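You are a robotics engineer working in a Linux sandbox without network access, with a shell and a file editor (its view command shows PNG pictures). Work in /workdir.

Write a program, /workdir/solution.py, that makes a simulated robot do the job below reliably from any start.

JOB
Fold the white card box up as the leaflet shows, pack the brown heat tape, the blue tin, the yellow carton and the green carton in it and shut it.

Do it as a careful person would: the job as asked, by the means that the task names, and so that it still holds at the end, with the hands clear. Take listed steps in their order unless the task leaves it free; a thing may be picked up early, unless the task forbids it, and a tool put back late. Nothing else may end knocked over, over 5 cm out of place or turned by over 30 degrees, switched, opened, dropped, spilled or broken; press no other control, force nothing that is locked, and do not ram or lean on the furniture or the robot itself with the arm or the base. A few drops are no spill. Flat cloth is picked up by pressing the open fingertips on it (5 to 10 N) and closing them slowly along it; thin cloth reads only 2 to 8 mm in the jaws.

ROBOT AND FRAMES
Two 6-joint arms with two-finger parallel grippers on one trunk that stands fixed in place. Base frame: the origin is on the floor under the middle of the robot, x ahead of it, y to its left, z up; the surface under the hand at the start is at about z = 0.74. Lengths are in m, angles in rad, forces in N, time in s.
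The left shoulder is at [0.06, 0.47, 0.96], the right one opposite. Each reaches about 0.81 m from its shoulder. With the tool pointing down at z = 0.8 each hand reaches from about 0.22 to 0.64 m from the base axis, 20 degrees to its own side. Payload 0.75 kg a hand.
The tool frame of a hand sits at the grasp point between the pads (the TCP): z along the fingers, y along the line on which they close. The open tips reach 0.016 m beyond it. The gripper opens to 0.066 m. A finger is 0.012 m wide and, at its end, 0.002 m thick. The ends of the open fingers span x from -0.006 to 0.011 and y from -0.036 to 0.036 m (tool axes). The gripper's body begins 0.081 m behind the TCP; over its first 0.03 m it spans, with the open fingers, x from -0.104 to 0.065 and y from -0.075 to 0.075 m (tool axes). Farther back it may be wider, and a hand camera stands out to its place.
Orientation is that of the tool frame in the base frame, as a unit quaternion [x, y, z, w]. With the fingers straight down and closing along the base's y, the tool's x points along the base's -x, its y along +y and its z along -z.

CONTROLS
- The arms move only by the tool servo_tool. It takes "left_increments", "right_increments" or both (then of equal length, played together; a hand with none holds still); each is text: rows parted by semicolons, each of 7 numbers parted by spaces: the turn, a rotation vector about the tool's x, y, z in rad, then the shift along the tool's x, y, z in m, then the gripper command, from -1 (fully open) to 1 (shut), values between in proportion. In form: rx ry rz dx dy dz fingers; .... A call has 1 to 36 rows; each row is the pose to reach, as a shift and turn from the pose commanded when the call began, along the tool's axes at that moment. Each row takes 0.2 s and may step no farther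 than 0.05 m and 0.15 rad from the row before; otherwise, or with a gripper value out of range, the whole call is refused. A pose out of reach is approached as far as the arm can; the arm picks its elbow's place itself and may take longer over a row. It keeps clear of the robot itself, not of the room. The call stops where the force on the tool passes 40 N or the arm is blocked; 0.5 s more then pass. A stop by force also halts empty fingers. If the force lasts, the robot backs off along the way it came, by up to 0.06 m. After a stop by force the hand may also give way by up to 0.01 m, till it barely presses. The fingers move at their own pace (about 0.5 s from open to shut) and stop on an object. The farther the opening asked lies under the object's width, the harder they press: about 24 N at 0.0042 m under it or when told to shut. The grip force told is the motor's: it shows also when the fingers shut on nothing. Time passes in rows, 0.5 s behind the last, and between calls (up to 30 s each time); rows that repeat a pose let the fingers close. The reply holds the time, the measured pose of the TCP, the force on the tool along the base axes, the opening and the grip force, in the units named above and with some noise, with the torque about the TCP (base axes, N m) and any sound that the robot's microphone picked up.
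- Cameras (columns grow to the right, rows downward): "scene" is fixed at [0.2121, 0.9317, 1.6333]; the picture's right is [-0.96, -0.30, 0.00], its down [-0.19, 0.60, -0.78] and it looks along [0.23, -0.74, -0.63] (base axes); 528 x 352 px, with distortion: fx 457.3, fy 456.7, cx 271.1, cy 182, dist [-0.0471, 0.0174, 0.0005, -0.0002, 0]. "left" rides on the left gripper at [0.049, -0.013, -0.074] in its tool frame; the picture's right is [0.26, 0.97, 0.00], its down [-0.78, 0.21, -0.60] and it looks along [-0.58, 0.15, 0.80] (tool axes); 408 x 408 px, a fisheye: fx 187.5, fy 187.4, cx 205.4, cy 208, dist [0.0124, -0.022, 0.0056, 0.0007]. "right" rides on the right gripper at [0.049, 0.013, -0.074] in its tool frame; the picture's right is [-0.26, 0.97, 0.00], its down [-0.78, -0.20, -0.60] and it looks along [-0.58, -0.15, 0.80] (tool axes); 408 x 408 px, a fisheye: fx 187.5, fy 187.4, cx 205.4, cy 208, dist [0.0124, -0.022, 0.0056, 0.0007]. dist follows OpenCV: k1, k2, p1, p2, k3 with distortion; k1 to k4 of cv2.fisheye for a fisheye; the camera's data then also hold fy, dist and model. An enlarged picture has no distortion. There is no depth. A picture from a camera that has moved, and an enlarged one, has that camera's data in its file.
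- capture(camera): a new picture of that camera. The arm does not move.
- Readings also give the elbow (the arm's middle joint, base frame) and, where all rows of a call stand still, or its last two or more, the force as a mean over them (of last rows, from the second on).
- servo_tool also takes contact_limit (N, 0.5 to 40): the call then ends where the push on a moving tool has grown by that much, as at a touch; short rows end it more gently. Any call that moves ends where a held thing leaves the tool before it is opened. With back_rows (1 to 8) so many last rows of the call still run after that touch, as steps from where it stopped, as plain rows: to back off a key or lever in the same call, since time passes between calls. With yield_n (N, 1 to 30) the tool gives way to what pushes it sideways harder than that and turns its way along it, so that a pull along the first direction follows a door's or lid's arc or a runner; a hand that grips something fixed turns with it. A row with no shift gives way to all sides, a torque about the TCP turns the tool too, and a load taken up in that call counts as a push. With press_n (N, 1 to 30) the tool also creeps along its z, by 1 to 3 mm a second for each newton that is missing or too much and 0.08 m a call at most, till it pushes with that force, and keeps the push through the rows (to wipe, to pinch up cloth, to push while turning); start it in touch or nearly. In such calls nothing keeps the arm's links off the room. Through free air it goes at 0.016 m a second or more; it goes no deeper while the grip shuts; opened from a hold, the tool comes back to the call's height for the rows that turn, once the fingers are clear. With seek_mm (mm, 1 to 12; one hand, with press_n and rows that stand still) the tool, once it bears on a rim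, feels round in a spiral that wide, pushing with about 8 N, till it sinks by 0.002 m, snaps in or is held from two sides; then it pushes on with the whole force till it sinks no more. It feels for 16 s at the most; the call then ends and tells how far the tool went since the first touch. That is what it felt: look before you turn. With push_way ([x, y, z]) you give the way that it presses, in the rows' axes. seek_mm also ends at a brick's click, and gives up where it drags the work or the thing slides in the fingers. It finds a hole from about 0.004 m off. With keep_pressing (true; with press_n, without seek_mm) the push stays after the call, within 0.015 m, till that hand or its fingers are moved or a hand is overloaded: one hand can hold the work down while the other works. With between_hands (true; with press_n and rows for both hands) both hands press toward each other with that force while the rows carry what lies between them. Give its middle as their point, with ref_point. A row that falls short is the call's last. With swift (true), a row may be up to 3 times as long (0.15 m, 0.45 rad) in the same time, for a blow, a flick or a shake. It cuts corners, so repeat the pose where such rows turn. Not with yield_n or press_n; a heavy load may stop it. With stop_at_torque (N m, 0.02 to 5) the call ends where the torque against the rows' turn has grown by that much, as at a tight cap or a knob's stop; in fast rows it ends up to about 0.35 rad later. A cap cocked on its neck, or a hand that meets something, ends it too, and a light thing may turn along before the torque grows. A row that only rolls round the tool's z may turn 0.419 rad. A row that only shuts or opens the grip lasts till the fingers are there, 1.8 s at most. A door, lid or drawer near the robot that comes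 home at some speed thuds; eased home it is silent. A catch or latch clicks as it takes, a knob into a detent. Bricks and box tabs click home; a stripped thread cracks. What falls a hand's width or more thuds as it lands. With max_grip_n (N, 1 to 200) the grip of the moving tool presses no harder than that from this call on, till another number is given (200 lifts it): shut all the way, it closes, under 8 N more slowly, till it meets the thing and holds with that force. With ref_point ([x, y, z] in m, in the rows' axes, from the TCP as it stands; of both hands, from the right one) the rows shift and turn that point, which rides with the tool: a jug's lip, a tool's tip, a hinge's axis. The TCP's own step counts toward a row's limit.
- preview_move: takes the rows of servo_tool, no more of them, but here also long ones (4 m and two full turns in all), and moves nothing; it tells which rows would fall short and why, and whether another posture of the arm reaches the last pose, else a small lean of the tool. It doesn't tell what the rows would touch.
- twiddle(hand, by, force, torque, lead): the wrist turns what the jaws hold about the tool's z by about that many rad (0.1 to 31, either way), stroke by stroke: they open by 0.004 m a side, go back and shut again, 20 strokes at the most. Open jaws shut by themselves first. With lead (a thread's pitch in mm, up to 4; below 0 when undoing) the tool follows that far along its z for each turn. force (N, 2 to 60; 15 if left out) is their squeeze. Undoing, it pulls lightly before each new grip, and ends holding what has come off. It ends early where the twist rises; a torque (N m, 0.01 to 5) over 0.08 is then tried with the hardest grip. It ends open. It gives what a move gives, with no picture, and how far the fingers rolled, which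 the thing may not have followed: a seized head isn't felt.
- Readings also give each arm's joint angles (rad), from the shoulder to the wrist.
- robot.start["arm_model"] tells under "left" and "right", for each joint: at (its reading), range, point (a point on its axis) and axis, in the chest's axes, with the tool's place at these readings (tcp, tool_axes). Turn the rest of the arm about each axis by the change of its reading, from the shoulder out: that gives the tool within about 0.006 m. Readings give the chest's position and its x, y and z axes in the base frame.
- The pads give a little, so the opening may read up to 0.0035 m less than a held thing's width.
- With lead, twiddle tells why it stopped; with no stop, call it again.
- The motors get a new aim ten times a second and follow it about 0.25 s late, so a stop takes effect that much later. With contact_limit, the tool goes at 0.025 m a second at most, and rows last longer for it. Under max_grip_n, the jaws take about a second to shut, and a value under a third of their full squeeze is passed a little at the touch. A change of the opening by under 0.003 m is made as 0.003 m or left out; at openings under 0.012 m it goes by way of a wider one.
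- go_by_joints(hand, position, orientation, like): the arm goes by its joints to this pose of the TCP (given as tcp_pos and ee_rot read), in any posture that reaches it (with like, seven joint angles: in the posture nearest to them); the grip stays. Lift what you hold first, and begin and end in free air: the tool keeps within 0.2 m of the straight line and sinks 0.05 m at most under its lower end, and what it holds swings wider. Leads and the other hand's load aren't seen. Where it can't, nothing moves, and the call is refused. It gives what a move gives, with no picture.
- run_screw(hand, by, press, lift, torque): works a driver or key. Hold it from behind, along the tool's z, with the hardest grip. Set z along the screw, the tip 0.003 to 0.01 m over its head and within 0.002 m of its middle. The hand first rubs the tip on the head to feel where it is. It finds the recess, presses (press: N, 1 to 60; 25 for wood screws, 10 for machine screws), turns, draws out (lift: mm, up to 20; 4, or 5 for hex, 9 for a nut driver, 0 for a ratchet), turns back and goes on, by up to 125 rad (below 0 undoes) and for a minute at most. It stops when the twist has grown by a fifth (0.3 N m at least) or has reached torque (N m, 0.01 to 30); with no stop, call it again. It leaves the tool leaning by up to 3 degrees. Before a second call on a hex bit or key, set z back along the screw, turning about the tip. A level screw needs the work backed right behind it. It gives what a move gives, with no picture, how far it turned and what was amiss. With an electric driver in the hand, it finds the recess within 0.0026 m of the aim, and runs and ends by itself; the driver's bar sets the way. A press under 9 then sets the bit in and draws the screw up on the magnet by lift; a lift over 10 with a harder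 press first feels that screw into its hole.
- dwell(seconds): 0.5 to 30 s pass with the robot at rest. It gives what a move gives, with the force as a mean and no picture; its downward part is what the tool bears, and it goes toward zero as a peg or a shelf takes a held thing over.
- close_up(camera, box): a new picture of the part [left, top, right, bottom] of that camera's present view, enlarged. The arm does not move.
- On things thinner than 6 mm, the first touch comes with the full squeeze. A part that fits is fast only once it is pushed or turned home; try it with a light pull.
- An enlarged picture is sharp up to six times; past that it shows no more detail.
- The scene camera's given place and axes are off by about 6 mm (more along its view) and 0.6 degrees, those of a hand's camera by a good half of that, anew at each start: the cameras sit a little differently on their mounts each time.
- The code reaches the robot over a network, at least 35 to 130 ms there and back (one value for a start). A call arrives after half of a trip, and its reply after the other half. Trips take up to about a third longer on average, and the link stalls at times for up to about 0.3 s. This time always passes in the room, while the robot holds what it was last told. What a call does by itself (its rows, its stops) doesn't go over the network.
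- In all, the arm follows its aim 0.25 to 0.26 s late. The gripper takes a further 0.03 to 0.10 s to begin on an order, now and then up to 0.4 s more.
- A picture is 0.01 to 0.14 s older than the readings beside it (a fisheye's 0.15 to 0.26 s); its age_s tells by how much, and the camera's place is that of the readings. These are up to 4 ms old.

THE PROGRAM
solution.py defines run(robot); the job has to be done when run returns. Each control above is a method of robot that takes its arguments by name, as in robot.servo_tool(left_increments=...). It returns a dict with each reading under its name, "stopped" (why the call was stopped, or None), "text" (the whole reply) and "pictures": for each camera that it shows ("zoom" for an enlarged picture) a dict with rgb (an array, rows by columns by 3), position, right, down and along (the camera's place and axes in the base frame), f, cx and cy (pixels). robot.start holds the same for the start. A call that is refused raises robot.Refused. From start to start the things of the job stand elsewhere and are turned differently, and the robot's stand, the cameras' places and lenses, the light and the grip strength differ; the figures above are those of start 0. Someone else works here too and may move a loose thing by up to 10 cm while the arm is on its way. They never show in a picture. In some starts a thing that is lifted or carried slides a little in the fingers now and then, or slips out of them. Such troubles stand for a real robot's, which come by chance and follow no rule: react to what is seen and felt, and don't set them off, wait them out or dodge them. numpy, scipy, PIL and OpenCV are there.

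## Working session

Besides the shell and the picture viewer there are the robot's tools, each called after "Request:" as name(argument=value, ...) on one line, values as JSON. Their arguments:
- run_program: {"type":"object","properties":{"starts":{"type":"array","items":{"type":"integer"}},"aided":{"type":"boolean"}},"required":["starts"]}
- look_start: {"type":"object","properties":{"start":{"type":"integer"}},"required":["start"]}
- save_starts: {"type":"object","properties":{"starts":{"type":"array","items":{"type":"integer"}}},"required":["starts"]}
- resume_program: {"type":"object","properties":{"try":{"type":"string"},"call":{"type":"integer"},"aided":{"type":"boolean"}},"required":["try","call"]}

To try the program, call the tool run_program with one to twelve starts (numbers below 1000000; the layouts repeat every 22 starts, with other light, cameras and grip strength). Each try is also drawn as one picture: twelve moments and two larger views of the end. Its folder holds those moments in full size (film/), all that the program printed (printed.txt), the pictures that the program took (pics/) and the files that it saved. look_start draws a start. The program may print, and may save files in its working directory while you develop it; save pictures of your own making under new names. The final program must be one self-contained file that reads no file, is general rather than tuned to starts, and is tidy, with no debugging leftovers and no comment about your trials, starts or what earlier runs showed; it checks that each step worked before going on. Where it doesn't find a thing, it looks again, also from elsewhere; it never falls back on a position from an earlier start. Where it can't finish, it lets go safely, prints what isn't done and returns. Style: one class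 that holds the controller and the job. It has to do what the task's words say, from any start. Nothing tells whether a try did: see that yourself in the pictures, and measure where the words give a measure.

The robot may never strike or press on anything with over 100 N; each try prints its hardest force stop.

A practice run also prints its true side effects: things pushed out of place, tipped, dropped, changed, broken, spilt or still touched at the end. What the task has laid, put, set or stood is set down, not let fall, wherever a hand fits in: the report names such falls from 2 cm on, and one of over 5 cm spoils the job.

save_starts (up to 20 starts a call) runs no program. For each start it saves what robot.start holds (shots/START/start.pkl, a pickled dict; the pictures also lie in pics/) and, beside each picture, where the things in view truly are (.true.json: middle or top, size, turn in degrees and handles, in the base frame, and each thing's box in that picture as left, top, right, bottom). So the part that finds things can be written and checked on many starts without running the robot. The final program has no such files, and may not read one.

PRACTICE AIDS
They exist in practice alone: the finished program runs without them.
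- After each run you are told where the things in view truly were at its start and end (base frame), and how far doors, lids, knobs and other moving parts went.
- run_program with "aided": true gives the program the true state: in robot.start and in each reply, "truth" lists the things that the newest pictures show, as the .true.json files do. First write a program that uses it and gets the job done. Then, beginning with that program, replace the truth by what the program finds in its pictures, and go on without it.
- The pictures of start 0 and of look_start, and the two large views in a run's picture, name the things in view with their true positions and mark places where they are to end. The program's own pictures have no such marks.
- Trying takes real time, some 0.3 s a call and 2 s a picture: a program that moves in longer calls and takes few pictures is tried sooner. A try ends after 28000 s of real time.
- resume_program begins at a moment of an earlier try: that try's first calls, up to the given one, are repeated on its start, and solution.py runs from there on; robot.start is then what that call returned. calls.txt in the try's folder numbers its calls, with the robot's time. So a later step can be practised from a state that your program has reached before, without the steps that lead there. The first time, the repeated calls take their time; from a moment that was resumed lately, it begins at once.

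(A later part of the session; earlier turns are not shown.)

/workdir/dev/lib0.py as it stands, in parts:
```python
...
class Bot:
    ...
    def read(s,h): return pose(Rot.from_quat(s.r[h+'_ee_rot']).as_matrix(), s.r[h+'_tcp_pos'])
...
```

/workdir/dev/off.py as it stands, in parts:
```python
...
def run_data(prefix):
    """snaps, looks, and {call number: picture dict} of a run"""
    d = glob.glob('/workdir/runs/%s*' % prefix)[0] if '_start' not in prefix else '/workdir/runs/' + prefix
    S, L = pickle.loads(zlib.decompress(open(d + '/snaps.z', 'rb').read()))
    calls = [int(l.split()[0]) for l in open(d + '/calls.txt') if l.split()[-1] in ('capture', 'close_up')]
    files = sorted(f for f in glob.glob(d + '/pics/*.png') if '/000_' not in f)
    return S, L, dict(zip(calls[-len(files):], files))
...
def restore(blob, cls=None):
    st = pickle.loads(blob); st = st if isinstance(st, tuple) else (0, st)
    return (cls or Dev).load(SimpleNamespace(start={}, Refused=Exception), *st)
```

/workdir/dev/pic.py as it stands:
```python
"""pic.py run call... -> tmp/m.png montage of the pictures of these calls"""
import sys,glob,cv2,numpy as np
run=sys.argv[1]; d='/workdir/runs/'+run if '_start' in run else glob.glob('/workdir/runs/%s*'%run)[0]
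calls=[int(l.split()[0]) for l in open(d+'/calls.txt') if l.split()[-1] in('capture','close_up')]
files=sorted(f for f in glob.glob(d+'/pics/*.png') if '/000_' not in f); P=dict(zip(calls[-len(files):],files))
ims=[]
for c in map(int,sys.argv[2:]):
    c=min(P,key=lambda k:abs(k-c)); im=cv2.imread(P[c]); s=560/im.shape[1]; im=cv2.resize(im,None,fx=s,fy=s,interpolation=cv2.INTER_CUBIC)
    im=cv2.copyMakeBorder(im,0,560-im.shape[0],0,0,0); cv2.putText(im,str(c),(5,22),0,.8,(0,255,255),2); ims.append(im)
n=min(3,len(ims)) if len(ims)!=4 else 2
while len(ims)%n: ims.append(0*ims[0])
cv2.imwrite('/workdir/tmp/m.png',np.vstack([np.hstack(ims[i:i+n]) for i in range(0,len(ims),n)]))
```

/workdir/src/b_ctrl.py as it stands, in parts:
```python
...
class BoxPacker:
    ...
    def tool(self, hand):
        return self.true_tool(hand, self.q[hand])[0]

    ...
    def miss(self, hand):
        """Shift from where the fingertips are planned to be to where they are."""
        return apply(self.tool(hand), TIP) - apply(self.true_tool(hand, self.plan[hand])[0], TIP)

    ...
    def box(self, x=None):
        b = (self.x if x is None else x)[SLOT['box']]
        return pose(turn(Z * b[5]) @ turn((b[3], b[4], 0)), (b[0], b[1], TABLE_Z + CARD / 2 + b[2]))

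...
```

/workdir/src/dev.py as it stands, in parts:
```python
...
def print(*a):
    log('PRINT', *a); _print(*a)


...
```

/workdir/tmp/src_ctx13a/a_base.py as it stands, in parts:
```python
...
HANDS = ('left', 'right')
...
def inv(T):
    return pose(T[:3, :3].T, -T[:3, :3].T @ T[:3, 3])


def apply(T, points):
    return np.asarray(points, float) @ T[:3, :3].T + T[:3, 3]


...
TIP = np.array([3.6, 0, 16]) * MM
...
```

```bash
cd /workdir; cp -r src tmp/src_ctx14a; python3 dev/sum.py 083 | grep -v PR: | cut -c1-700
```

```text
== 083_start34 | s-:4 s-:11 s+:0 s+:3 s+:8 s+:14 top:16 w-:4 w-:10 w-:17 w+:4 w+:12 flap:3 flap:12
    <room 48>; <sides 204>; <ears 255>; #266 top 8/T2; #266 inner 7/T14; #270 top 8/T2; #270 inner 7/T14; #281 inner 7/T16; <wall 302>; <lid 471>; <packing 556>; #571 STOP shut_lid, tuck_flap, move the tool; the commanded pose is now the measured o; <box 582>; <away 584>; <end 584>
== 083_start35 | s-:4 s-:10 s+:4 s+:10 top:13 w-:2 w-:10 w-:17 w+:6 w+:12 flap:5 flap:14
    <room 62>; <sides 173>; #185 side+ 82/T75; #185 back ear+ 97/T91; #188 side+ 81/T75; #191 side- 85/T79; #191 back ear- 97/T91; <ears 224>; #250 top 9/T3; #250 inner 7/T13; <wall 273>; <lid 447>; #520 STOP pack_item, carry, move  the tool; the commanded pose is now the measured ; #552 STOP pack_item, carry, move  the tool; the commanded pose is now the measured ; <away 641>; <end 641>
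== 083_start37 | s-:5 s-:13 s+:4 s+:10 top:15 w-:4 w-:10 w-:17 w+:3 w+:10 flap:5 flap:14
    <room 66>; #100 front ear- -13/T-21; <sides 151>; #155 front ear- -14/T-21; #160 front ear- -14/T-21; #163 front ear- -14/T-21; #165 front ear- -15/T-21; <ears 200>; <wall 246>; #323 stroke FAILED; <lid 410>; <packing 484>; <box 509>; <away 511>; <end 511>
== 083_start38 | s-:5 s-:12 s+:3 s+:10 top:18 w-:5 w-:10 w-:17 w+:5 w+:13 flap:5 flap:14
    <room 48>; <sides 136>; <ears 187>; #198 top 9/T2; #198 inner 8/T16; #202 top 9/T2; #202 inner 8/T16; #213 top 9/T2; #213 inner 8/T18; <wall 236>; <lid 392>; <packing 471>; #473 back ear+ 71/T91; <box 494>; <away 499>; <end 499>
== 083_start39 | s-:4 s-:10 s+:3 s+:9 top:20 w-:0 w-:7 w-:16 w+:3 w+:10 w+:16 flap:5 flap:14
    #26 get_bearings FAILED; <room 96>; #131 front ear- -17/T-25; <sides 218>; <ears 269>; #280 top 11/T3; #280 inner 10/T17; #284 top 10/T3; #284 inner 9/T17; #295 top 11/T3; #295 inner 9/T18; #300 STOP until, roll_front, move  the tool; the commanded pose is now the measured ; <wall 319>; <lid 485>; #603 carry FAILED; #649 carry FAILED; #685 inner 87/T93; #697 inner 87/T93; #697 carry FAILED; #726 inner 87/T93; #733 inner 87/T93; #743 inner 87/T93; #743 carry FAILED; #771 inner 86/T93; #778 top 91/T84; #778 inner 86/T94; #788 top 91/T84; #788 inner 86/T94; #788 carry FAILED; #815 top 91/T84; #815 inner 86/T94; #822 top 91/T84; #822 inner 86/T95; #834 top 91/T84; #834 inner 86/T95; #834 car
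== 083_start43 | s-:5 s-:12 s+:4 s+:10 top:18 w-:0 w-:0 w-:0 w-:8 w-:16 w+:0 w+:0 w+:2 w+:8 w+:16 flap:6 flap:14
    <room 68>; <sides 202>; #211 side- 83/T90; #211 front ear+ -2/T-12; #214 side- 82/T90; #217 side- 84/T90; <ears 252>; #262 top 9/T3; #262 inner 8/T15; #266 top 9/T3; #266 inner 8/T15; #277 top 9/T3; #277 inner 8/T16; <wall 299>; <lid 500>; <packing 579>; #589 flap 72/T62; #592 STOP shut_lid, tuck_flap, move  the tool; the commanded pose is now the measured ; <box 602>; <away 604>; <end 604>
== 083_start44 | s-:5 s-:13 s+:4 s+:12 top:20 w-:4 w-:10 w+:4 w+:10 w+:16 flap:4 flap:13
    <room 48>; #113 front ear- -1/T-39; <sides 188>; <ears 237>; #246 top 9/T2; #246 inner 9/T18; #250 top 9/T2; #250 inner 8/T18; #261 top 10/T2; #261 inner 9/T18; <wall 283>; <lid 448>; <packing 549>; #559 lid 76/T70; #559 flap 71/T65; #562 STOP shut_lid, tuck_flap, move the tool; the commanded pose is now the measured o; <box 572>; <away 574>; <end 574>
== 083_start45 | s-:4 s-:11 s+:3 s+:10 top:23 w-:4 w-:9 w-:16 w+:5 w+:13 flap:4 flap:13
    <room 68>; #101 front ear- -16/T-26; <sides 152>; #156 front ear- -15/T-26; #161 front ear- -15/T-26; #164 front ear- -15/T-26; <ears 201>; #212 top 11/T3; #212 inner 11/T20; #215 top 11/T3; #215 inner 10/T20; #226 top 12/T3; #226 inner 10/T20; <wall 247>; <lid 403>; <packing 491>; #505 STOP shut_lid, tuck_flap, move the tool; the commanded pose is now the measured o; <box 515>; <away 517>; <end 517>
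== 083_start46 | s-:4 s-:12 s+:4 s+:11 top:14 w-:0 w-:5 w-:12 w+:3 w+:9 flap:2 flap:10
    <room 56>; #141 back ear+ -20/T-13; <sides 144>; #162 side- 87/T79; #162 back ear- 98/T91; #169 side- 86/T79; #169 back ear- 98/T91; #174 back ear- 98/T91; #177 back ear- 98/T91; #180 back ear- 98/T91; #183 back ear- 98/T91; #188 back ear- 98/T91; #193 back ear- 98/T91; <ears 196>; #202 back ear- 98/T91; #207 back ear- 98/T91; #222 top 7/T1; #222 inner 6/T13; #226 top 7/T1; #226 inner 6/T13; #237 top 9/T3; #237 inner 8/T15; #244 STOP roll_front, lock_front, move the tool; the commanded pose is now the measured o; <wall 260>; <lid 444>; <packing 520>; #532 lid 76/T70; #532 flap 70/T63; <box 545>; <away 547>; <end 547>
== 083_start48 | s-:4 s-:11 s+:0 s+:6 s+:14 top:20 w-:5 w-:11 w+:5 w+:13 flap:4 flap:12
    <room 62>; #178 back ear+ -15/T-35; <sides 181>; #199 side- 86/T80; #224 back ear- 96/T90; <ears 232>; #242 top 10/T2; #242 inner 10/T18; #245 top 10/T2; #245 inner 9/T18; #256 top 12/T3; #256 inner 10/T19; #265 top 12/T3; #265 inner 10/T19; #270 top 12/T3; #270 inner 10/T19; #283 STOP until, roll_front, move the tool; the commanded pose is now the measured o; <wall 300>; <lid 460>; #504 drift l 6.1 mm 0.26 deg; <packing 573>; #584 flap 70/T56; <box 597>; <away 599>; <end 599>
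== 083_start49 | s-:4 s-:12 s+:3 s+:9 top:19 w-:5 w-:11 w+:4 w+:13 flap:4 flap:13
    <room 40>; #73 front ear- -9/T-16; #82 front ear- -9/T-16; <sides 141>; #150 side- 79/T86; #150 front ear+ -3/T-13; <ears 192>; #202 inner 8/T15; #206 top 10/T4; #206 inner 9/T15; #217 top 10/T4; #217 inner 8/T16; <wall 240>; <lid 384>; <packing 475>; #486 flap 68/T59; <box 499>; <away 501>; <end 501>
== 083_start50 | s-:4 s-:11 s+:4 s+:12 top:20 w-:3 w-:9 w-:15 w+:6 w+:12 flap:5 flap:13
    <room 40>; <sides 141>; <ears 194>; #205 top 10/T3; #205 inner 10/T17; #209 top 10/T3; #209 inner 9/T17; #220 top 10/T3; #220 inner 9/T17; #229 STOP roll_front, lock_front, move the tool; the commanded pose is now the measured o; <wall 244>; <lid 402>; <packing 500>; #512 flap 72/T60; #525 lid 94/T54; #525 flap 86/T11; #529 lid 30/T54; #529 flap 105/T11; #534 flap 54/T11; #542 back 91/T85; #542 lid 75/T81; #542 flap 54/T9; #555 lid 93/T55; #555 flap 86/T-17; #559 lid 35/T55; #559 flap 68/T-17; #564 lid 35/T55; #572 flap 44/T-17; #585 lid 5/T55; #585 flap 86/T-20; #589 lid 45/T55; #589 flap 70/T-20; #593 lid 45/T55; #593 flap 70/T-20; #600 lid 45/T55; #600 flap 70/T-20; #605 lid 44/T55; #
```

```bash
cd /workdir && awk '/CHECKPOINT packing/{f=1} f' runs/083_start50/log.txt | cut -c1-220 | head -36; echo; awk '/CHECKPOINT folding the back/{f=1} f' runs/083_start39/log.txt | grep -v "find_items" | cut -c1-200 | sed -n 20,75p
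```

```text
CHECKPOINT packing call 500 t 1042.2
#503 bring_lid l 381 67 -4.7 fit 0.78/181 (T-5 -6 -0) | inner 88/T91 | side- 89
#512 tuck_flap l 383 74 -5.2 fit 0.68/159 (T-5 -11 -1) | inner ~88 | back 88/T91 | lid 74/T71 | flap 72/T60 | back ear- 91 | wing+ 95
   #519 pressed l w 31.1/5N miss [12.0 18.7  1.0] F [-4 12 18]
#525 shut_lid l 380 57 -7.0 fit 0.69/228 (T-4 -4 -0) | top 89 | back ~88 | lid 94/T54 | flap 86/T11 | wing- ~92
PRINT shutting the lid: it has sprung open
   #527 drift l 4.2 mm 0.33 deg
#529 find_box l 380 57 -7.0 fit 0.73/216 (T-4 -4 -0) | back ~72 | lid 30/T54 | flap 105/T11 | back ear+ ~89 | back ear- ~89 | wing- 93/T90
#534 bring_lid l 381 60 -7.3 fit 0.75/191 (T-5 -7 +0) | inner 90 | lid ~30 | flap 54/T11 | wing+ ~99 | wing- ~93
#542 tuck_flap l 381 63 -7.0 fit 0.59/120 (T-5 -10 -1) | inner ~88 | back 91/T85 | lid 75/T81 | flap 54/T9 | wing+ 99/T94 | wing- 93/T90
   #549 pressed l w 30.1/2N miss [-1.9  4.9 -2.0] F [ 2  0 16]
   #553 drift r 4.4 mm 0.41 deg
#555 shut_lid l 386 65 -6.8 fit 0.64/242 (T-5 -3 -0) | back ~89 | lid 93/T55 | flap 86/T-17
PRINT shutting the lid: it has sprung open
#559 find_box l 385 65 -6.8 fit 0.65/239 (T-4 -3 -0) | back ~63 | lid 35/T55 | flap 68/T-17
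#564 bring_lid l 386 68 -6.9 fit 0.80/192 (T-5 -6 -0) | inner 90 | lid 35/T55 | flap ~44 | back ear+ ~80 | wing+ ~90
#572 tuck_flap l 386 69 -6.6 fit 0.56/119 (T-5 -8 -0) | inner ~88 | back 91/T86 | lid 77/T82 | flap 44/T-17 | back ear+ 89 | wing+ 90/T94
   #579 pressed l w 30.1/2N miss [-2.3  3.7 -1.5] F [-1  2 12]
#585 shut_lid l 391 72 -6.2 fit 0.69/246 (T-4 -4 -1) | back ~87 | lid 5/T55 | flap 86/T-20
PRINT shutting the lid: it has sprung open
   #587 drift l 4.2 mm 0.52 deg
#589 find_box l 391 72 -6.2 fit 0.66/227 (T-4 -4 -1) | back ~54 | lid 45/T55 | flap 70/T-20
#593 lead_box l 391 72 -6.2 fit 0.82/156 (T-4 -4 -1) | inner 90 | lid 45/T55 | flap 70/T-20 | wing+ ~92
   #598 led l w 8.9/15N miss [-0.2 -0.7 -0.2] F [ 7 -5 -6]
#600 lead_box l 381 59 -4.7 fit 0.84/164 (T-4 -4 -0) | top 88 | inner 88/T91 | lid 45/T55 | flap 70/T-20 | wing- 84/T89
   #602 drift l 4.1 mm 0.46 deg
#605 bring_lid l 382 61 -4.7 fit 0.79/203 (T-5 -6 -0) | inner 88/T91 | lid 44/T55 | flap ~30 | back ear+ ~79 | wing- ~84
#614 tuck_flap l 381 60 -4.2 fit 0.73/110 (T-4 -5 -1) | inner ~88 | back 87/T85 | lid 78 | flap 25/T-20 | back ear+ 89 | wing+ 91/T94 | wing- 84/T89
   #621 pressed l w 29.2/2N miss [ 0.5  3.4 -1.4] F [ 5 -3 16]
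#627 shut_lid l 388 66 -3.7 fit 0.70/225 (T-5 -3 -0) | back ~89 | lid 93/T56 | flap 86/T-21 | wing- 92/T89
PRINT shutting the lid: it has sprung open
#631 find_box l 388 66 -3.7 fit 0.71/206 (T-5 -3 -0) | back ~54 | lid 45/T56 | flap 27/T-21 | wing- 93/T89
   #633 drift l 5.6 mm 0.47 deg
PRINT shutting the box: shutting the lid did not work
#635 find_box l 388 67 -3.7 fit 0.70/208 (T-5 -4 -0) | lid 45/T56 | flap 26/T-21 | wing- 93/T89
   #637 drift l 4.9 mm 0.47 deg

   #532 shoved l w 16.3/1N miss [-4.4 -2.5 -0.6] F [15 -9  0]
  #534 leave yellow 539 11 fill 0.91 (T+2 +5 +0 +0 tilt 0) box [163.2 -41.4]
  plan yellow carton right heading 231>-94 lean 30>24 cost 45
   #536 drift l 4.9 mm 0.63 deg
  #538 approach yellow 539 10 fill 0.83 (T+2 +6 +0 +0 tilt 0) box [162.6 -42.0]
   #543 at r w 48.3/0N miss [ 0.4 -0.1 -0.5] F [12 16 -6]
   #544 gripped r w 33.2(34.0)/15N miss [-0.1 -0.5 -0.2] F [14 15  1]
#546 carry r 378 63 -3.4 fit 0.71/147 (T+2 +4 -1) | inner 88/T90 | wing- 90
   #550 down r w 33.2/16N miss [2.1 3.3 2.8] F [ 0 -3  6]
  #553 leave yellow 348 41 fill 0.51 (T-0 +2 +0 -1 tilt 0) box [-28.8 -23.3]
  plan yellow carton left heading 87>87 lean 12>12 cost 0
  #557 approach yellow 349 53 fill 0.38 (T-1 -10 +0 -2 tilt 0) box [-28.9 -11.4]
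  #559 approach yellow 348 37 fill 0.79 (T-0 +6 +0 -2 tilt 0) box [-28.2 -27.2]
   #563 at l w 46.9/0N miss [ 0.4 -0.7  0.6] F [ 2 -2  2]
   #564 gripped l w 33.3(34.0)/16N miss [-0.9  1.1 -2.2] F [-1  1  5]
#566 carry l 380 63 -4.3 fit 0.81/55 (T+0 +5 +0) | inner 88/T90
   #569 down l w 33.3/16N miss [0.2 0.6 0.2] F [ 1 -2  8]
  #572 leave yellow 347 49 fill 0.51 (T-1 -7 +0 -2 tilt 0) box [-32.0 -16.6]
  plan yellow carton left heading 88>86 lean 12>12 cost 0
  #574 approach yellow 347 62 fill 0.28 (T-1 -20 +0 -4 tilt 0) box [-32.6  -3.6]
  #576 approach yellow 345 36 fill 0.70 (T+1 +6 +0 +3 tilt 0) box [-32.2 -29.7]
PRINT packing the yellow carton: it has been moved
   #579 drift l 5.1 mm 0.96 deg
#581 find_box l 380 62 -4.2 fit 0.68/242 (T+0 +6 +0) | inner 88/T90 | wing- ~92
   #583 drift l 3.1 mm 0.84 deg
  plan green carton right heading 308>-94 lean 12>12 cost 6
   #595 drift l 4.0 mm 0.65 deg
  #597 approach green 448 -243 fill 0.89 (T+3 +4 +0 +0 tilt 0) box [  89.9 -299.6]
   #600 at r w 52.0/0N miss [ 0.4 -0.4  0.9] F [-3 -1  3]
   #601 gripped r w 37.2(38.0)/16N miss [ 0.3 -0.7  0.5] F [-3 -1  4]
#603 carry r 380 62 -4.2 fit 0.28/71 (T-30 +200 +2) | inner 88/T90 | wing- 90 FAILED
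   #608 down r w 37.2/16N miss [ 0.1 -0.3  0.6] F [-3 -2  8]
  #611 leave green 447 -242 fill 0.89 (T+4 +3 +0 +0 tilt 0) box [  89.3 -299.0]
PRINT packing the green carton: the box is not where it was
#616 find_box l 352 258 -2.4 fit 0.73/243 (T-2 +5 +0) | inner ~87 | flap 71/T68
   #618 drift l 3.2 mm 0.83 deg
   #622 drift l 3.8 mm 0.71 deg
   #630 drift l 2.9 mm 0.76 deg
#632 lead_box l 352 257 -2.2 fit 0.77/149 (T-2 +6 +0) | inner 87/T90 | lid ~2 | flap ~71 | wing- ~92
   #637 led l w 8.7/21N miss [0.1 0.9 0.4] F [-8  9  3]
#639 lead_box l 382 61 -5.6 fit 0.78/146 (T-1 +5 +1) | top 90/T87 | inner 87/T92
   #641 drift l 3.0 mm 0.70 deg
  plan green carton right heading 308>-96 lean 18>18 cost 12
  #643 approach green 448 -244 fill 0.85 (T+3 +5 +0 +0 tilt 0) box [  95.2 -297.5]
   #646 at r w 52.4/0N miss [-0.8 -1.1  0.7] F [1 1 3]
   #647 gripped r w 37.2(38.0)/16N miss [-3.0 -1.2 -1.4] F [-5 -1  3]
#649 carry r 382 61 -5.6 fit 0.17/63 (T-31 +192 +3) | top 90/T87 | inner 87/T92 | lid 0 | flap 71/T68 FAILED
   #654 down r w 37.2/15N miss [ 2.1 -0.1  0.1] F [-7 -3  3]
  #657 leave green 450 -244 fill 0.89 (T+3 +4 +0 +0 tilt 0) box [  97.2 -297.3]
PRINT packing the green carton: the box is not where it was
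#662 find_box l 352 248 -3.9 fit 0.69/248 (T-1 +5 +1) | front ~91 | top ~90 | inner ~87 | flap 71/T68 | wing- 90
   #664 drift l 3.9 mm 0.85 deg
   #668 drift l 3.2 mm 0.73 deg
   #676 drift l 1.8 mm 0.78 deg
#678 lead_box l 353 248 -3.8 fit 0.78/152 (T-2 +5 +1) | front 89 | top 90/T87 | inner 87/T92 | lid ~2 | flap ~71 | wing- ~92
   #683 led l w 8.8/16N miss [1.3 2.3 1.5] F [-8  9  3]
```

```bash
cd /workdir && grep -n "plan green\|leave green\|approach green\|shoved" runs/083_start39/log.txt | head -14 | cut -c1-150; grep "find_items" runs/083_start39/log.txt | head -8 | cut -c1-150; echo; grep "tuck_flap\|pressed\|bring_lid" runs/083_start{34,37,38,43,44,45,46,48,49}/log.txt | cut -c10-200; echo; awk '/CHECKPOINT folding the back/{f=1} f' runs/083_start35/log.txt | cut -c1-170 | sed -n 28,85p
```

```text
15:  plan green carton right heading -204>-204 lean 9>9 cost 3
16:  #36 approach green 468 -211 fill 0.65 (T-21 -21 +0 +1 tilt 0) box [ 291.5 -148.6]
234:   #532 shoved l w 16.3/1N miss [-4.4 -2.5 -0.6] F [15 -9  0]
271:  plan green carton right heading 308>-94 lean 12>12 cost 6
273:  #597 approach green 448 -243 fill 0.89 (T+3 +4 +0 +0 tilt 0) box [  89.9 -299.6]
278:  #611 leave green 447 -242 fill 0.89 (T+4 +3 +0 +0 tilt 0) box [  89.3 -299.0]
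300:  plan green carton right heading 308>-96 lean 18>18 cost 12
301:  #643 approach green 448 -244 fill 0.85 (T+3 +5 +0 +0 tilt 0) box [  95.2 -297.5]
306:  #657 leave green 450 -244 fill 0.89 (T+3 +4 +0 +0 tilt 0) box [  97.2 -297.3]
328:  plan green carton right heading 308>-95 lean 18>18 cost 12
329:  #689 approach green 451 -246 fill 0.85 (T+2 +6 +0 +0 tilt 0) box [  97.6 -300.2]
334:  #705 leave green 452 -246 fill 0.89 (T+3 +6 +0 +0 tilt 0) box [  98.6 -300.1]
356:  plan green carton right heading 308>-96 lean 12>12 cost 6
357:  #737 approach green 452 -246 fill 0.89 (T+3 +6 +0 +0 tilt 0) box [  99.7 -301.5]
  #32 find_items brown 540 204 fill 0.64 (T+1 +6 +0 tilt 0) box [ 96.4 224.3]
  #32 find_items blue 560 105 fill 0.77 (T+1 +5 +0 tilt 0) box [172.5 158.0]
  #32 find_items yellow 554 22 fill 0.89 (T+0 +5 +0 -0 tilt 0) box [218.0  88.2]
  #32 find_items green 500 -154 fill 0.84 (T+1 +4 +0 +1 tilt 0) box [282.7 -84.0]
  #48 find_items brown 540 204 fill 0.66 (T+1 +6 +0 tilt 0) box [ 96.5 223.6]
  #48 find_items blue 560 105 fill 0.76 (T+1 +5 +0 tilt 0) box [172.9 157.4]
  #48 find_items yellow 553 23 fill 0.89 (T+1 +4 +0 -0 tilt 0) box [217.5  87.7]
  #48 find_items green 675 219 fill 0.00 (T-228 -451 +0 -54 tilt 0) box [194.9 317.8]

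start34/log.txt:#559 bring_lid l 382 64 -3.2 fit 0.78/175 (T+4 +5 +0) | top 89/T86 | inner 88/T93 | flap ~70 | side+ 88/T92 | back ear+ 92/T87
start34/log.txt:#568 tuck_flap l 385 69 -3.5 fit 0.85/137 (T+1 +1 +1) | top 90/T86 | inner ~88 | back 86/T91 | lid 74/T69 | flap 69/T65 | side+ 88/T92 | back ear+ 90 | wing+ 95
start34/log.txt:  #571 STOP ['shut_lid', 'tuck_flap', 'move'] stopped in row 4 (left hand): the held thing left the tool; the commanded pose is now the measured o
start34/log.txt:   #576 pressed l w 31.2/2N miss [-1.9  1.4 -1.3] F [-4  6 16]
start37/log.txt:#487 bring_lid l 371 69 -6.6 fit 0.75/172 (T+3 -2 +1)
start37/log.txt:#496 tuck_flap l 373 71 -6.7 fit 0.82/158 (T+2 -3 -0) | inner ~88 | back 87/T91 | lid 72/T68 | back ear+ 90 | wing- 90
start37/log.txt:   #503 pressed l w 31.2/0N miss [-0.9  2.6 -1.0] F [ 4 -1 17]
start38/log.txt:#473 bring_lid l 379 65 -4.6 fit 0.78/176 (T+6 -7 -0) | inner 88/T91 | back ear+ 71/T91
start38/log.txt:#481 tuck_flap l 380 67 -4.8 fit 0.83/155 (T+5 -7 -1) | front ~91 | inner ~88 | back 88/T91 | lid 72/T68 | flap 71/T68 | back ear- 90 | wing+ 95
start38/log.txt:   #488 pressed l w 29.7/0N miss [-0.2  2.1 -1.5] F [ 4 -2 17]
start43/log.txt:#581 bring_lid l 376 65 -4.8 fit 0.76/175 (T+1 -2 -0) | top 90/T87 | inner 89/T92 | flap ~74
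start43/log.txt:#589 tuck_flap l 379 69 -5.4 fit 0.69/154 (T-0 -4 -1) | front ~91 | top 90/T87 | inner ~89 | back 88/T91 | lid 73/T70 | flap 72/T62 | back ear+ 90 | back ear- 90 | wing+ 94
start43/log.txt:  #592 STOP ['shut_lid', 'tuck_flap', 'move'] stopped in row 18 (left hand): the held thing left the tool; the commanded pose is now the measured 
start43/log.txt:   #596 pressed l w 30.8/0N miss [-0.5  2.2 -1.3] F [ 1 -2 17]
start44/log.txt:#551 bring_lid l 379 67 -4.6 fit 0.80/176 (T+1 -7 -0)
start44/log.txt:#559 tuck_flap l 381 72 -4.8 fit 0.83/154 (T-0 -10 -0) | inner ~88 | back 86/T91 | lid 76/T70 | flap 71/T65 | back ear- 90 | wing+ 94
start44/log.txt:  #562 STOP ['shut_lid', 'tuck_flap', 'move'] stopped in row 9 (left hand): the held thing left the tool; the commanded pose is now the measured o
start44/log.txt:   #566 pressed l w 31.2/1N miss [ 0.5  1.4 -1.3] F [ 4 -4 15]
start45/log.txt:#493 bring_lid l 383 63 -4.7 fit 0.80/178 (T+7 +1 +1) | inner 89/T92
start45/log.txt:#502 tuck_flap l 384 66 -4.7 fit 0.85/155 (T+6 -1 +1) | inner ~89 | back 91 | lid 71/T68 | back ear- 90
start45/log.txt:  #505 STOP ['shut_lid', 'tuck_flap', 'move'] stopped in row 5 (left hand): the held thing left the tool; the commanded pose is now the measured o
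start45/log.txt:   #509 pressed l w 30.8/0N miss [-1.0  2.3 -1.2] F [ 2 -1 15]
start46/log.txt:#523 bring_lid l 379 64 -4.6 fit 0.72/170 (T+6 -2 +1) | inner 89/T92
start46/log.txt:#532 tuck_flap l 380 69 -4.5 fit 0.77/155 (T+5 -5 +1) | front ~91 | inner ~89 | back 86/T91 | lid 76/T70 | flap 70/T63
start46/log.txt:   #539 pressed l w 28.1/1N miss [-0.0  1.5 -1.3] F [ 4 -2 15]
start48/log.txt:#575 bring_lid l 380 66 -4.4 fit 0.76/175 (T-0 -0 +0) | inner 89/T92
start48/log.txt:#584 tuck_flap l 383 73 -5.1 fit 0.67/121 (T-2 -4 +0) | inner 89/T92 | back 91 | lid 70 | flap 70/T56 | wing+ 95
start48/log.txt:   #591 pressed l w 28.5/0N miss [ 0.9  0.4 -0.9] F [ 1  0 14]
start49/log.txt:#477 bring_lid l 381 66 -5.4 fit 0.77/177 (T-1 -7 -1) | inner 88/T92
start49/log.txt:#486 tuck_flap l 382 70 -5.6 fit 0.66/123 (T-0 -9 -0) | inner ~88 | back 91 | lid 70 | flap 68/T59 | back ear- 90
start49/log.txt:   #493 pressed l w 28.9/0N miss [ 0.6  3.1 -1.2] F [ 1  1 16]

   #499 gripped l w 33.2(34.0)/16N miss [ 1.0  0.0 -1.8] F [-5  5  4]
#501 carry l 381 64 -4.3 fit 0.86/60 (T+3 -2 +0) | inner 88/T92
   #505 down l w 33.2/15N miss [ 0.6 -1.7  2.9] F [-8  8  8]
  #508 leave yellow 347 34 fill 0.21 (T+3 +0 +0 -1 tilt 0) box [-30.8 -33.0]
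  #510 leave yellow 347 33 fill 0.82 (T+3 +1 +0 +2 tilt 0) box [-30.7 -33.6]
  plan green carton right heading 272>-94 lean 12>12 cost 1
   #512 drift l 4.4 mm 0.44 deg
  #514 approach green 537 -92 fill 0.89 (T+3 -1 +0 +1 tilt 0) box [ 167.8 -144.6]
   #518 at r w 52.0/0N miss [2.0 2.5 2.3] F [-1  0 -5]
   #519 gripped r w 37.2(38.0)/16N miss [3.5 4.3 9.1] F [-6 -5 -2]
  #520 STOP ['pack_item', 'carry', 'move'] stopped in row 6 (right hand): the held thing left the tool; the commanded pose is now the measured 
PRINT packing the green carton: stopped in row 6 (right hand): the held thing left the tool; the commanded pose is now the measured one
   #523 drift l 6.0 mm 0.32 deg
   #525 drift r 4.8 mm 0.34 deg
#527 find_box l 381 62 -4.2 fit 0.82/238 (T+3 +0 +0) | inner 88/T92
  #531 find_items brown 531 315 fill 0.12 (T-174 -220 +3 tilt 0) box [131.1 263.9]
  #531 find_items blue 413 90 fill 0.95 (T+2 +0 +3 tilt 0) box [29.6 30.6]
  #531 find_items yellow 675 201 fill 0.00 (T-325 -167 +3 +85 tilt 0) box [283.2 160.7]
  #531 find_items green 536 -89 fill 0.84 (T+3 +0 +0 -1 tilt 0) box [ 165.6 -139.0]
   #533 drift l 4.7 mm 0.25 deg
  #535 find_items brown 496 333 fill 0.18 (T-139 -238 +3 tilt 0) box [ 95.2 278.6]
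  #535 find_items blue 413 93 fill 0.86 (T+2 -3 +3 tilt 0) box [29.8 33.2]
  #535 find_items yellow 417 -300 fill 0.00 (T-67 +334 +3 -26 tilt 0) box [  62.4 -357.7]
  #535 find_items green 536 -88 fill 0.89 (T+3 -1 +0 +0 tilt 0) box [ 165.5 -138.0]
  #539 find_items brown 355 94 fill 0.94 (T+2 +1 +3 tilt 0) box [-28.6  30.8]
  #539 find_items blue 413 89 fill 0.96 (T+2 +1 +3 tilt 0) box [30.0 29.6]
  #539 find_items yellow 348 33 fill 0.85 (T+2 +1 +3 +0 tilt 0) box [-31.1 -31.0]
  #539 find_items green 518 -45 fill 0.00 (T+21 -44 +0 +82 tilt 0) box [144.9 -96.4]
  plan green carton right heading 261>-94 lean 12>12 cost 10
  #543 approach green 536 -87 fill 0.89 (T+3 -2 +0 -2 tilt 0) box [ 165.5 -137.0]
   #548 at r w 52.0/0N miss [2.5 1.0 1.8] F [-17 -12   3]
   #549 gripped r w 37.2(38.0)/16N miss [2.3 2.0 0.0] F [0 1 1]
#551 carry r 317 93 -13.0 fit 0.61/141 (T+4 -1 -0) | inner 88/T92
  #552 STOP ['pack_item', 'carry', 'move'] stopped in row 7 (right hand): the held thing left the tool; the commanded pose is now the measured 
PRINT packing the green carton: stopped in row 7 (right hand): the held thing left the tool; the commanded pose is now the measured one
   #555 drift l 4.6 mm 0.58 deg
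#559 find_box l 318 92 -13.0 fit 0.85/224 (T+2 +0 -0) | inner 88/T92
  #563 find_items brown 535 346 fill 0.15 (T-235 -217 +3 tilt 0) box [155.3 296.3]
  #563 find_items blue 690 -67 fill 0.00 (T-333 +181 +3 tilt 0) box [398.3 -71.4]
  #563 find_items yellow 675 207 fill 0.00 (T-391 -138 +3 +76 tilt 0) box [322.7 192.0]
  #563 find_items green 455 4 fill 0.87 (T+4 +1 +0 -1 tilt 0) box [153.9 -54.3]
  #567 find_items brown 496 336 fill 0.18 (T-196 -207 +3 tilt 0) box [119.1 277.9]
  #567 find_items blue 677 -133 fill 0.00 (T-320 +247 +3 tilt 0) box [ 400.5 -138.2]
  #567 find_items yellow 416 -295 fill 0.00 (T-132 +364 +3 -35 tilt 0) box [ 182.3 -355.4]
  #567 find_items green 456 6 fill 0.91 (T+3 -1 +0 +1 tilt 0) box [154.1 -52.6]
  #571 find_items brown 298 129 fill 0.47 (T+2 +0 +3 tilt 0) box [-27.9  31.7]
  #571 find_items blue 354 114 fill 0.95 (T+3 +0 +3 tilt 0) box [30.5 29.8]
  #571 find_items yellow 514 -36 fill 0.00 (T-230 +105 +3 +77 tilt 0) box [219.8 -80.6]
  #571 find_items green 456 5 fill 0.88 (T+3 +0 +0 +1 tilt 0) box [154.0 -54.1]
   #573 drift l 4.9 mm 0.49 deg
  #575 find_items brown 497 333 fill 0.27 (T-197 -204 +3 tilt 0) box [120.3 275.2]
  #575 find_items blue 354 117 fill 0.93 (T+3 -3 +3 tilt 0) box [29.8 32.7]
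  #575 find_items yellow 512 -238 fill 0.03 (T-228 +307 +3 -22 tilt 0) box [ 263.4 -278.1]
  #575 find_items green 455 6 fill 0.89 (T+4 -1 +0 +1 tilt 0) box [153.5 -52.8]
   #577 drift r 5.8 mm 0.42 deg
  #579 find_items brown 298 129 fill 0.45 (T+2 +0 +3 tilt 0) box [-27.5  31.8]
  #579 find_items blue 354 114 fill 0.96 (T+3 +0 +3 tilt 0) box [30.5 29.8]
  #579 find_items yellow 412 -25 fill 0.00 (T-128 +94 +3 +71 tilt 0) box [117.9 -92.3]
```

```bash
cd /workdir && python3 dev/pic.py 083_start50 503 512 525 529 534 542
```

```text
(no output)
```

View /workdir/tmp/m.png

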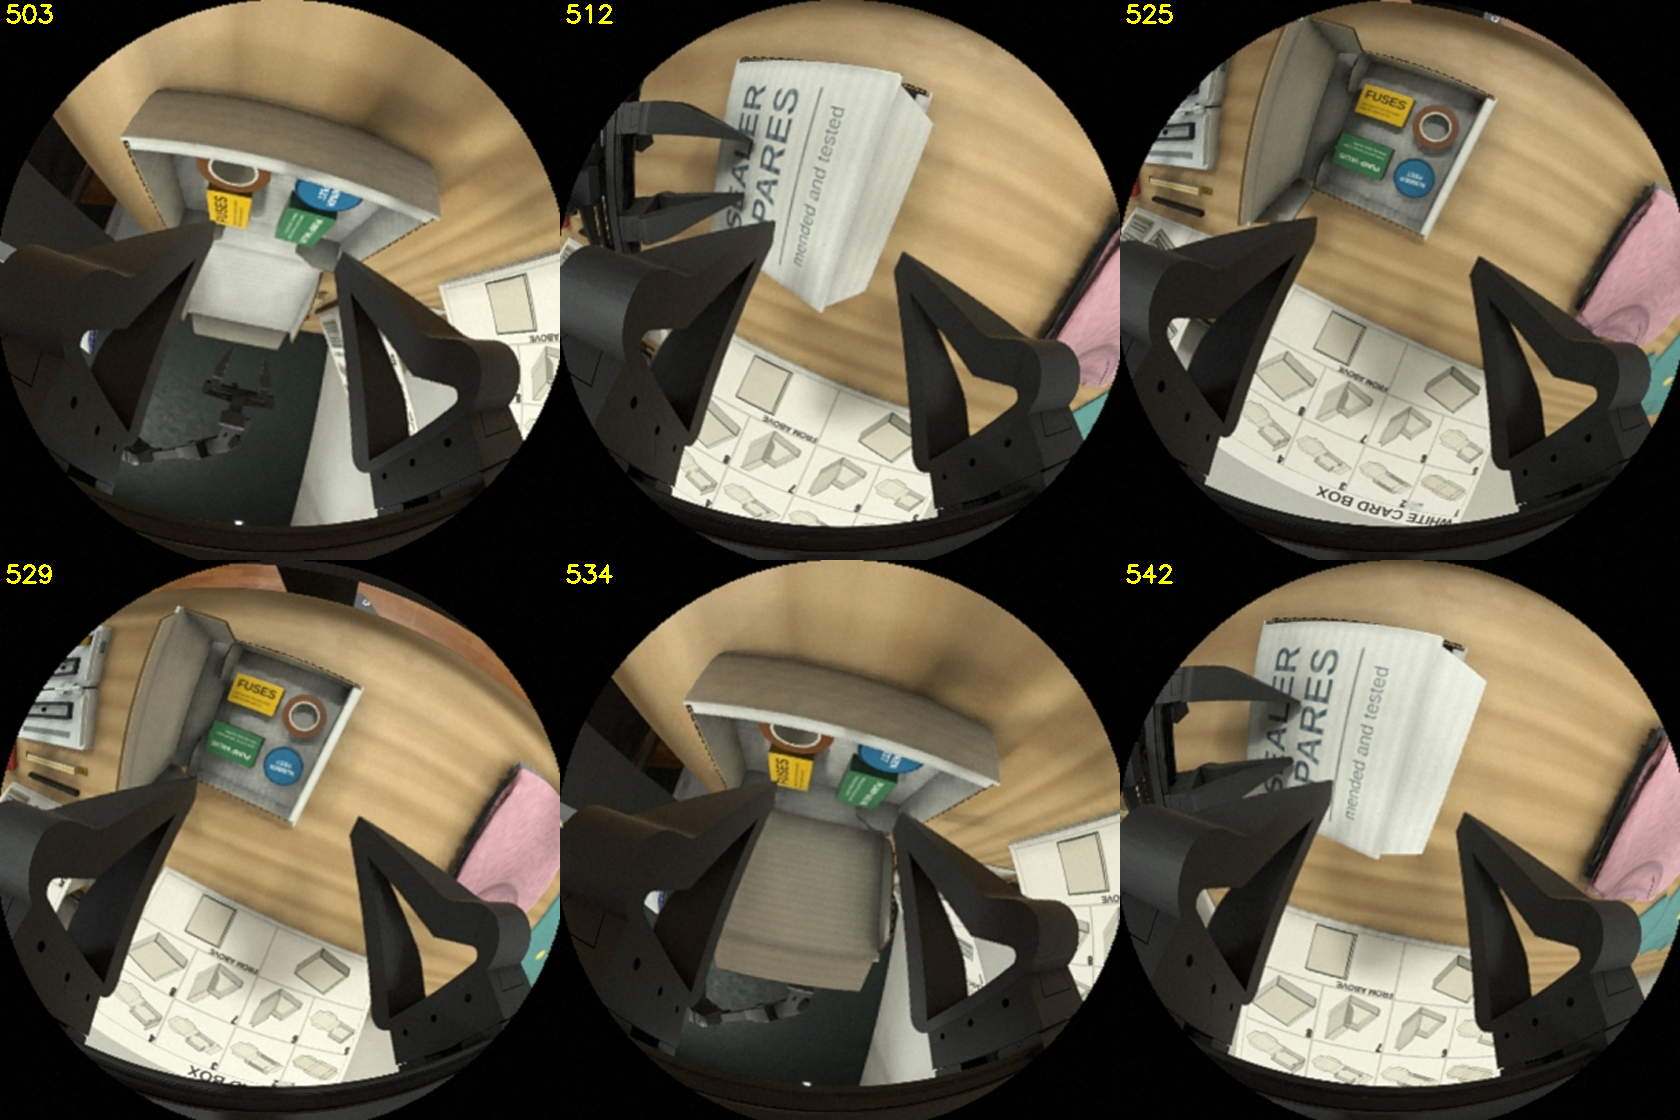

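```bash
cd /workdir && cat > dev/t40.py <<'E'
exec(open('/workdir/dev/off.py').read())
for r in sys.argv[1:]:
    S,L,P=run_data(r)
    n0=[l['n'] for l in L if l['who']=='tuck_flap'][0]; print('==',r)
    for n in range(n0,n0+10):
        if n not in S: continue
        j=restore(S[n]); B=j.box()
        print(n,*['%s tip %s miss %s w %.1f/%.1f %.0fN F %s'%(h[0],apply(inv(B)@j.tool(h),TIP)*1000,B[:3,:3].T@j.miss(h)*1000,j.opening[h]*1000,j.asked[h]*1000,j.reply[h+'_grip_force'],np.round(B[:3,:3].T@j.reply[h+'_force']).astype(int)) for h in HANDS])
E
python3 dev/t40.py 083_start50 083_start49 083_start48; grep -n " r [0-9]" runs/083_start50/log.txt | tail -5 | cut -c1-120; sed -n '/^51[0-9]/p' runs/083_start50/calls.txt | cut -c1-100
```

```text
== 083_start50
512 l tip [  0.8  50.9 124.3] miss [2.8 1.0 0.5] w 51.0/50.0 0N F [-6  4  1] r tip [  1.4 -34.3  57.2] miss [ 2.5  1.0 -0.9] w 39.6/40.0 0N F [-2 -5  6]
513 l tip [ 4.3 55.0 60.6] miss [4.3 0.1 2.3] w 45.0/44.0 0N F [2 0 5] r tip [  0.5 -33.9  55.9] miss [ 1.7  1.4 -2.2] w 39.6/40.0 0N F [-2 -3  4]
514 l tip [ 4.2 55.2 60.1] miss [4.2 0.4 1.8] w 45.0/44.0 0N F [1 0 4] r tip [  3.7 -78.4  30.4] miss [ 3.7 -1.9  0.4] w 49.6/50.0 0N F [-5 -8  4]
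515 l tip [ 5.8 43.6 79.1] miss [ 5.8 -2.9  9.2] w 34.4/23.0 23N F [2 2 8] r tip [  2.6 -75.4  30.6] miss [2.6 1.1 0.6] w 49.6/50.0 0N F [-2 -6  4]
516 l tip [ 5.5 42.4 79.1] miss [ 5.5 -4.1  9.1] w 33.5/23.0 21N F [2 1 7] r tip [  2.6 -75.3  30.6] miss [2.6 1.2 0.6] w 49.6/50.0 0N F [-2 -5  4]
517 l tip [ 6.5 48.9 52.4] miss [ 6.5 -1.7 10.0] w 33.4/23.0 20N F [ 0  4 14] r tip [  2.7 -75.3  30.3] miss [2.7 1.2 0.3] w 49.6/50.0 0N F [-2 -5  3]
518 l tip [ 9.4 72.5 46.4] miss [ 9.4 18.5  6.9] w 31.5/30.0 6N F [-9 13  3] r tip [  6.8 -78.2  28.8] miss [ 6.8 -1.7 -1.2] w 49.6/50.0 0N F [ 0 -7  3]
519 l tip [12.0 72.7 40.5] miss [12.0 18.7  1.0] w 31.1/30.0 5N F [-4 12 18] r tip [  6.8 -78.4  28.4] miss [ 6.8 -1.9 -1.6] w 49.6/50.0 0N F [-1 -7  2]
520 l tip [12.1 72.4 40.5] miss [12.0 18.4  1.0] w 31.1/30.0 5N F [-1 11 19] r tip [   1.6 -106.5   49.3] miss [ 1.2 -0.0 -0.7] w 49.6/50.0 0N F [ 4  7 -6]
521 l tip [ 1.6 53.7 89.6] miss [ 1.4 -0.4  0.1] w 36.1/36.1 0N F [ 1 -1 -6] r tip [   1.4 -106.8   49.6] miss [ 1.0 -0.3 -0.4] w 49.6/50.0 0N F [ 5  7 -6]
== 083_start49
486 l tip [ -2.7  52.4 124.4] miss [-1.2 -0.1 -0.1] w 50.0/50.6 0N F [ 7 -6 -4] r tip [  3.3 -32.5  57.1] miss [ 4.5 -0.8 -1.0] w 39.1/40.0 0N F [-4 -5  4]
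487 l tip [ 1.7 54.1 66.5] miss [1.7 0.1 0.7] w 43.9/44.6 0N F [-1 -1  4] r tip [  2.9 -32.0  56.9] miss [ 4.1 -0.4 -1.2] w 39.1/40.0 0N F [-2 -4  2]
488 l tip [ 1.9 54.4 65.9] miss [1.9 0.3 0.2] w 43.9/44.6 1N F [0 0 3] r tip [  3.5 -79.3  30.2] miss [ 3.5 -2.8  0.2] w 50.2/50.0 0N F [-7 -8  4]
489 l tip [ 2.1 45.3 72.9] miss [ 2.1 -1.2  2.9] w 22.6/23.0 1N F [0 1 5] r tip [  1.9 -75.9  30.9] miss [1.9 0.6 0.9] w 50.2/50.0 0N F [-4 -7  3]
490 l tip [ 2.2 45.5 72.3] miss [ 2.2 -0.9  2.3] w 22.6/23.0 0N F [1 1 4] r tip [  2.0 -75.8  30.9] miss [2.0 0.7 0.9] w 50.2/50.0 0N F [-3 -6  2]
491 l tip [ 2.3 49.2 47.4] miss [ 2.3 -1.4  5.0] w 21.9/23.0 0N F [-1  4 11] r tip [  2.3 -75.8  30.9] miss [2.3 0.7 0.9] w 50.2/50.0 0N F [-3 -6  2]
492 l tip [ 1.0 57.4 49.4] miss [1.0 3.3 9.9] w 28.9/30.0 0N F [-8  6  4] r tip [  1.1 -74.7  30.9] miss [1.1 1.8 0.9] w 50.2/50.0 0N F [-1 -3  2]
493 l tip [ 0.7 57.1 38.3] miss [ 0.6  3.1 -1.2] w 28.9/30.0 0N F [ 1  1 16] r tip [  0.1 -74.1  31.0] miss [0.1 2.4 1.0] w 50.2/50.0 0N F [-2 -3  2]
494 l tip [ 0.7 57.0 38.3] miss [ 0.6  3.0 -1.2] w 29.1/30.0 1N F [ 2  1 17] r tip [   3.9 -109.2   51.6] miss [ 3.8 -2.7  1.6] w 50.2/50.0 0N F [ 7  7 -6]
495 l tip [ 0.9 52.5 90.4] miss [ 0.9 -1.5  0.9] w 28.9/30.0 0N F [ 0  0 -6] r tip [   3.7 -109.6   51.6] miss [ 3.6 -3.0  1.6] w 50.2/50.0 0N F [ 6  7 -6]
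== 083_start48
584 l tip [ -0.1  48.0 127.0] miss [ 2.4 -2.2  2.7] w 50.9/50.3 0N F [-4  3  1] r tip [ -0.0 -35.5  56.9] miss [ 1.3 -1.1 -1.2] w 39.4/40.0 0N F [-3 -6  5]
585 l tip [ 2.2 50.1 68.8] miss [ 2.2 -3.5  2.7] w 45.1/44.3 0N F [ 0 -1  4] r tip [ -0.5 -35.1  56.5] miss [ 0.9 -0.7 -1.6] w 39.4/40.0 0N F [-2 -4  4]
586 l tip [ 2.4 49.9 68.4] miss [ 2.4 -3.8  2.3] w 43.5/44.3 29N F [ 4 -3  6] r tip [  0.3 -79.6  28.0] miss [ 0.3 -3.1 -2.0] w 50.6/50.0 0N F [-6 -9  4]
587 l tip [ 3.7 43.5 74.8] miss [ 3.7 -3.0  4.8] w 22.4/23.0 0N F [2 1 4] r tip [ -3.7 -74.9  29.0] miss [-3.7  1.6 -1.0] w 50.6/50.0 0N F [-2 -5  2]
588 l tip [ 3.7 43.5 74.6] miss [ 3.7 -3.0  4.7] w 22.4/23.0 1N F [2 1 5] r tip [ -3.6 -74.8  29.0] miss [-3.6  1.7 -1.0] w 50.6/50.0 0N F [-2 -5  3]
589 l tip [ 3.0 47.5 46.9] miss [ 3.0 -3.1  4.5] w 22.1/23.0 0N F [ 0  4 10] r tip [ -3.3 -74.9  28.9] miss [-3.3  1.6 -1.1] w 50.6/50.0 0N F [-1 -5  2]
590 l tip [ 1.6 54.4 50.3] miss [ 1.6  0.4 10.8] w 28.5/30.0 0N F [-7  8  4] r tip [ -3.8 -73.8  29.0] miss [-3.8  2.7 -1.0] w 50.6/50.0 0N F [ 0 -2  2]
591 l tip [ 0.9 54.4 38.6] miss [ 0.9  0.4 -0.9] w 28.5/30.0 0N F [ 1  0 14] r tip [ -4.4 -73.3  29.0] miss [-4.4  3.2 -1.0] w 50.6/50.0 0N F [ 0 -3  2]
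592 l tip [ 0.8 54.1 38.5] miss [ 0.8  0.1 -1.0] w 28.5/30.0 0N F [ 1  0 14] r tip [   0.5 -106.1   50.3] miss [0.1 0.3 0.3] w 50.6/50.0 0N F [ 7  9 -6]
593 l tip [ 3.4 51.5 92.3] miss [ 3.4 -2.5  2.8] w 28.5/30.0 0N F [ 1  0 -5] r tip [   0.3 -106.4   50.2] miss [-0.1  0.1  0.2] w 50.6/50.0 0N F [ 6  8 -6]
261:   #661 drift r 5.6 mm 0.37 deg
280:   #734 drift r 5.0 mm 0.43 deg
310:   #843 drift r 4.4 mm 0.20 deg
319:   #872 drift r 5.1 mm 0.31 deg
328:   #909 drift r 4.2 mm 0.30 deg
510 1076.0 s servo_tool
511 1077.2 s servo_tool
512 1077.3 s capture
513 1082.6 s servo_tool
514 1085.9 s servo_tool
515 1094.3 s servo_tool
516 1096.2 s servo_tool
517 1099.6 s servo_tool
518 1107.5 s servo_tool
519 1110.2 s servo_tool
```

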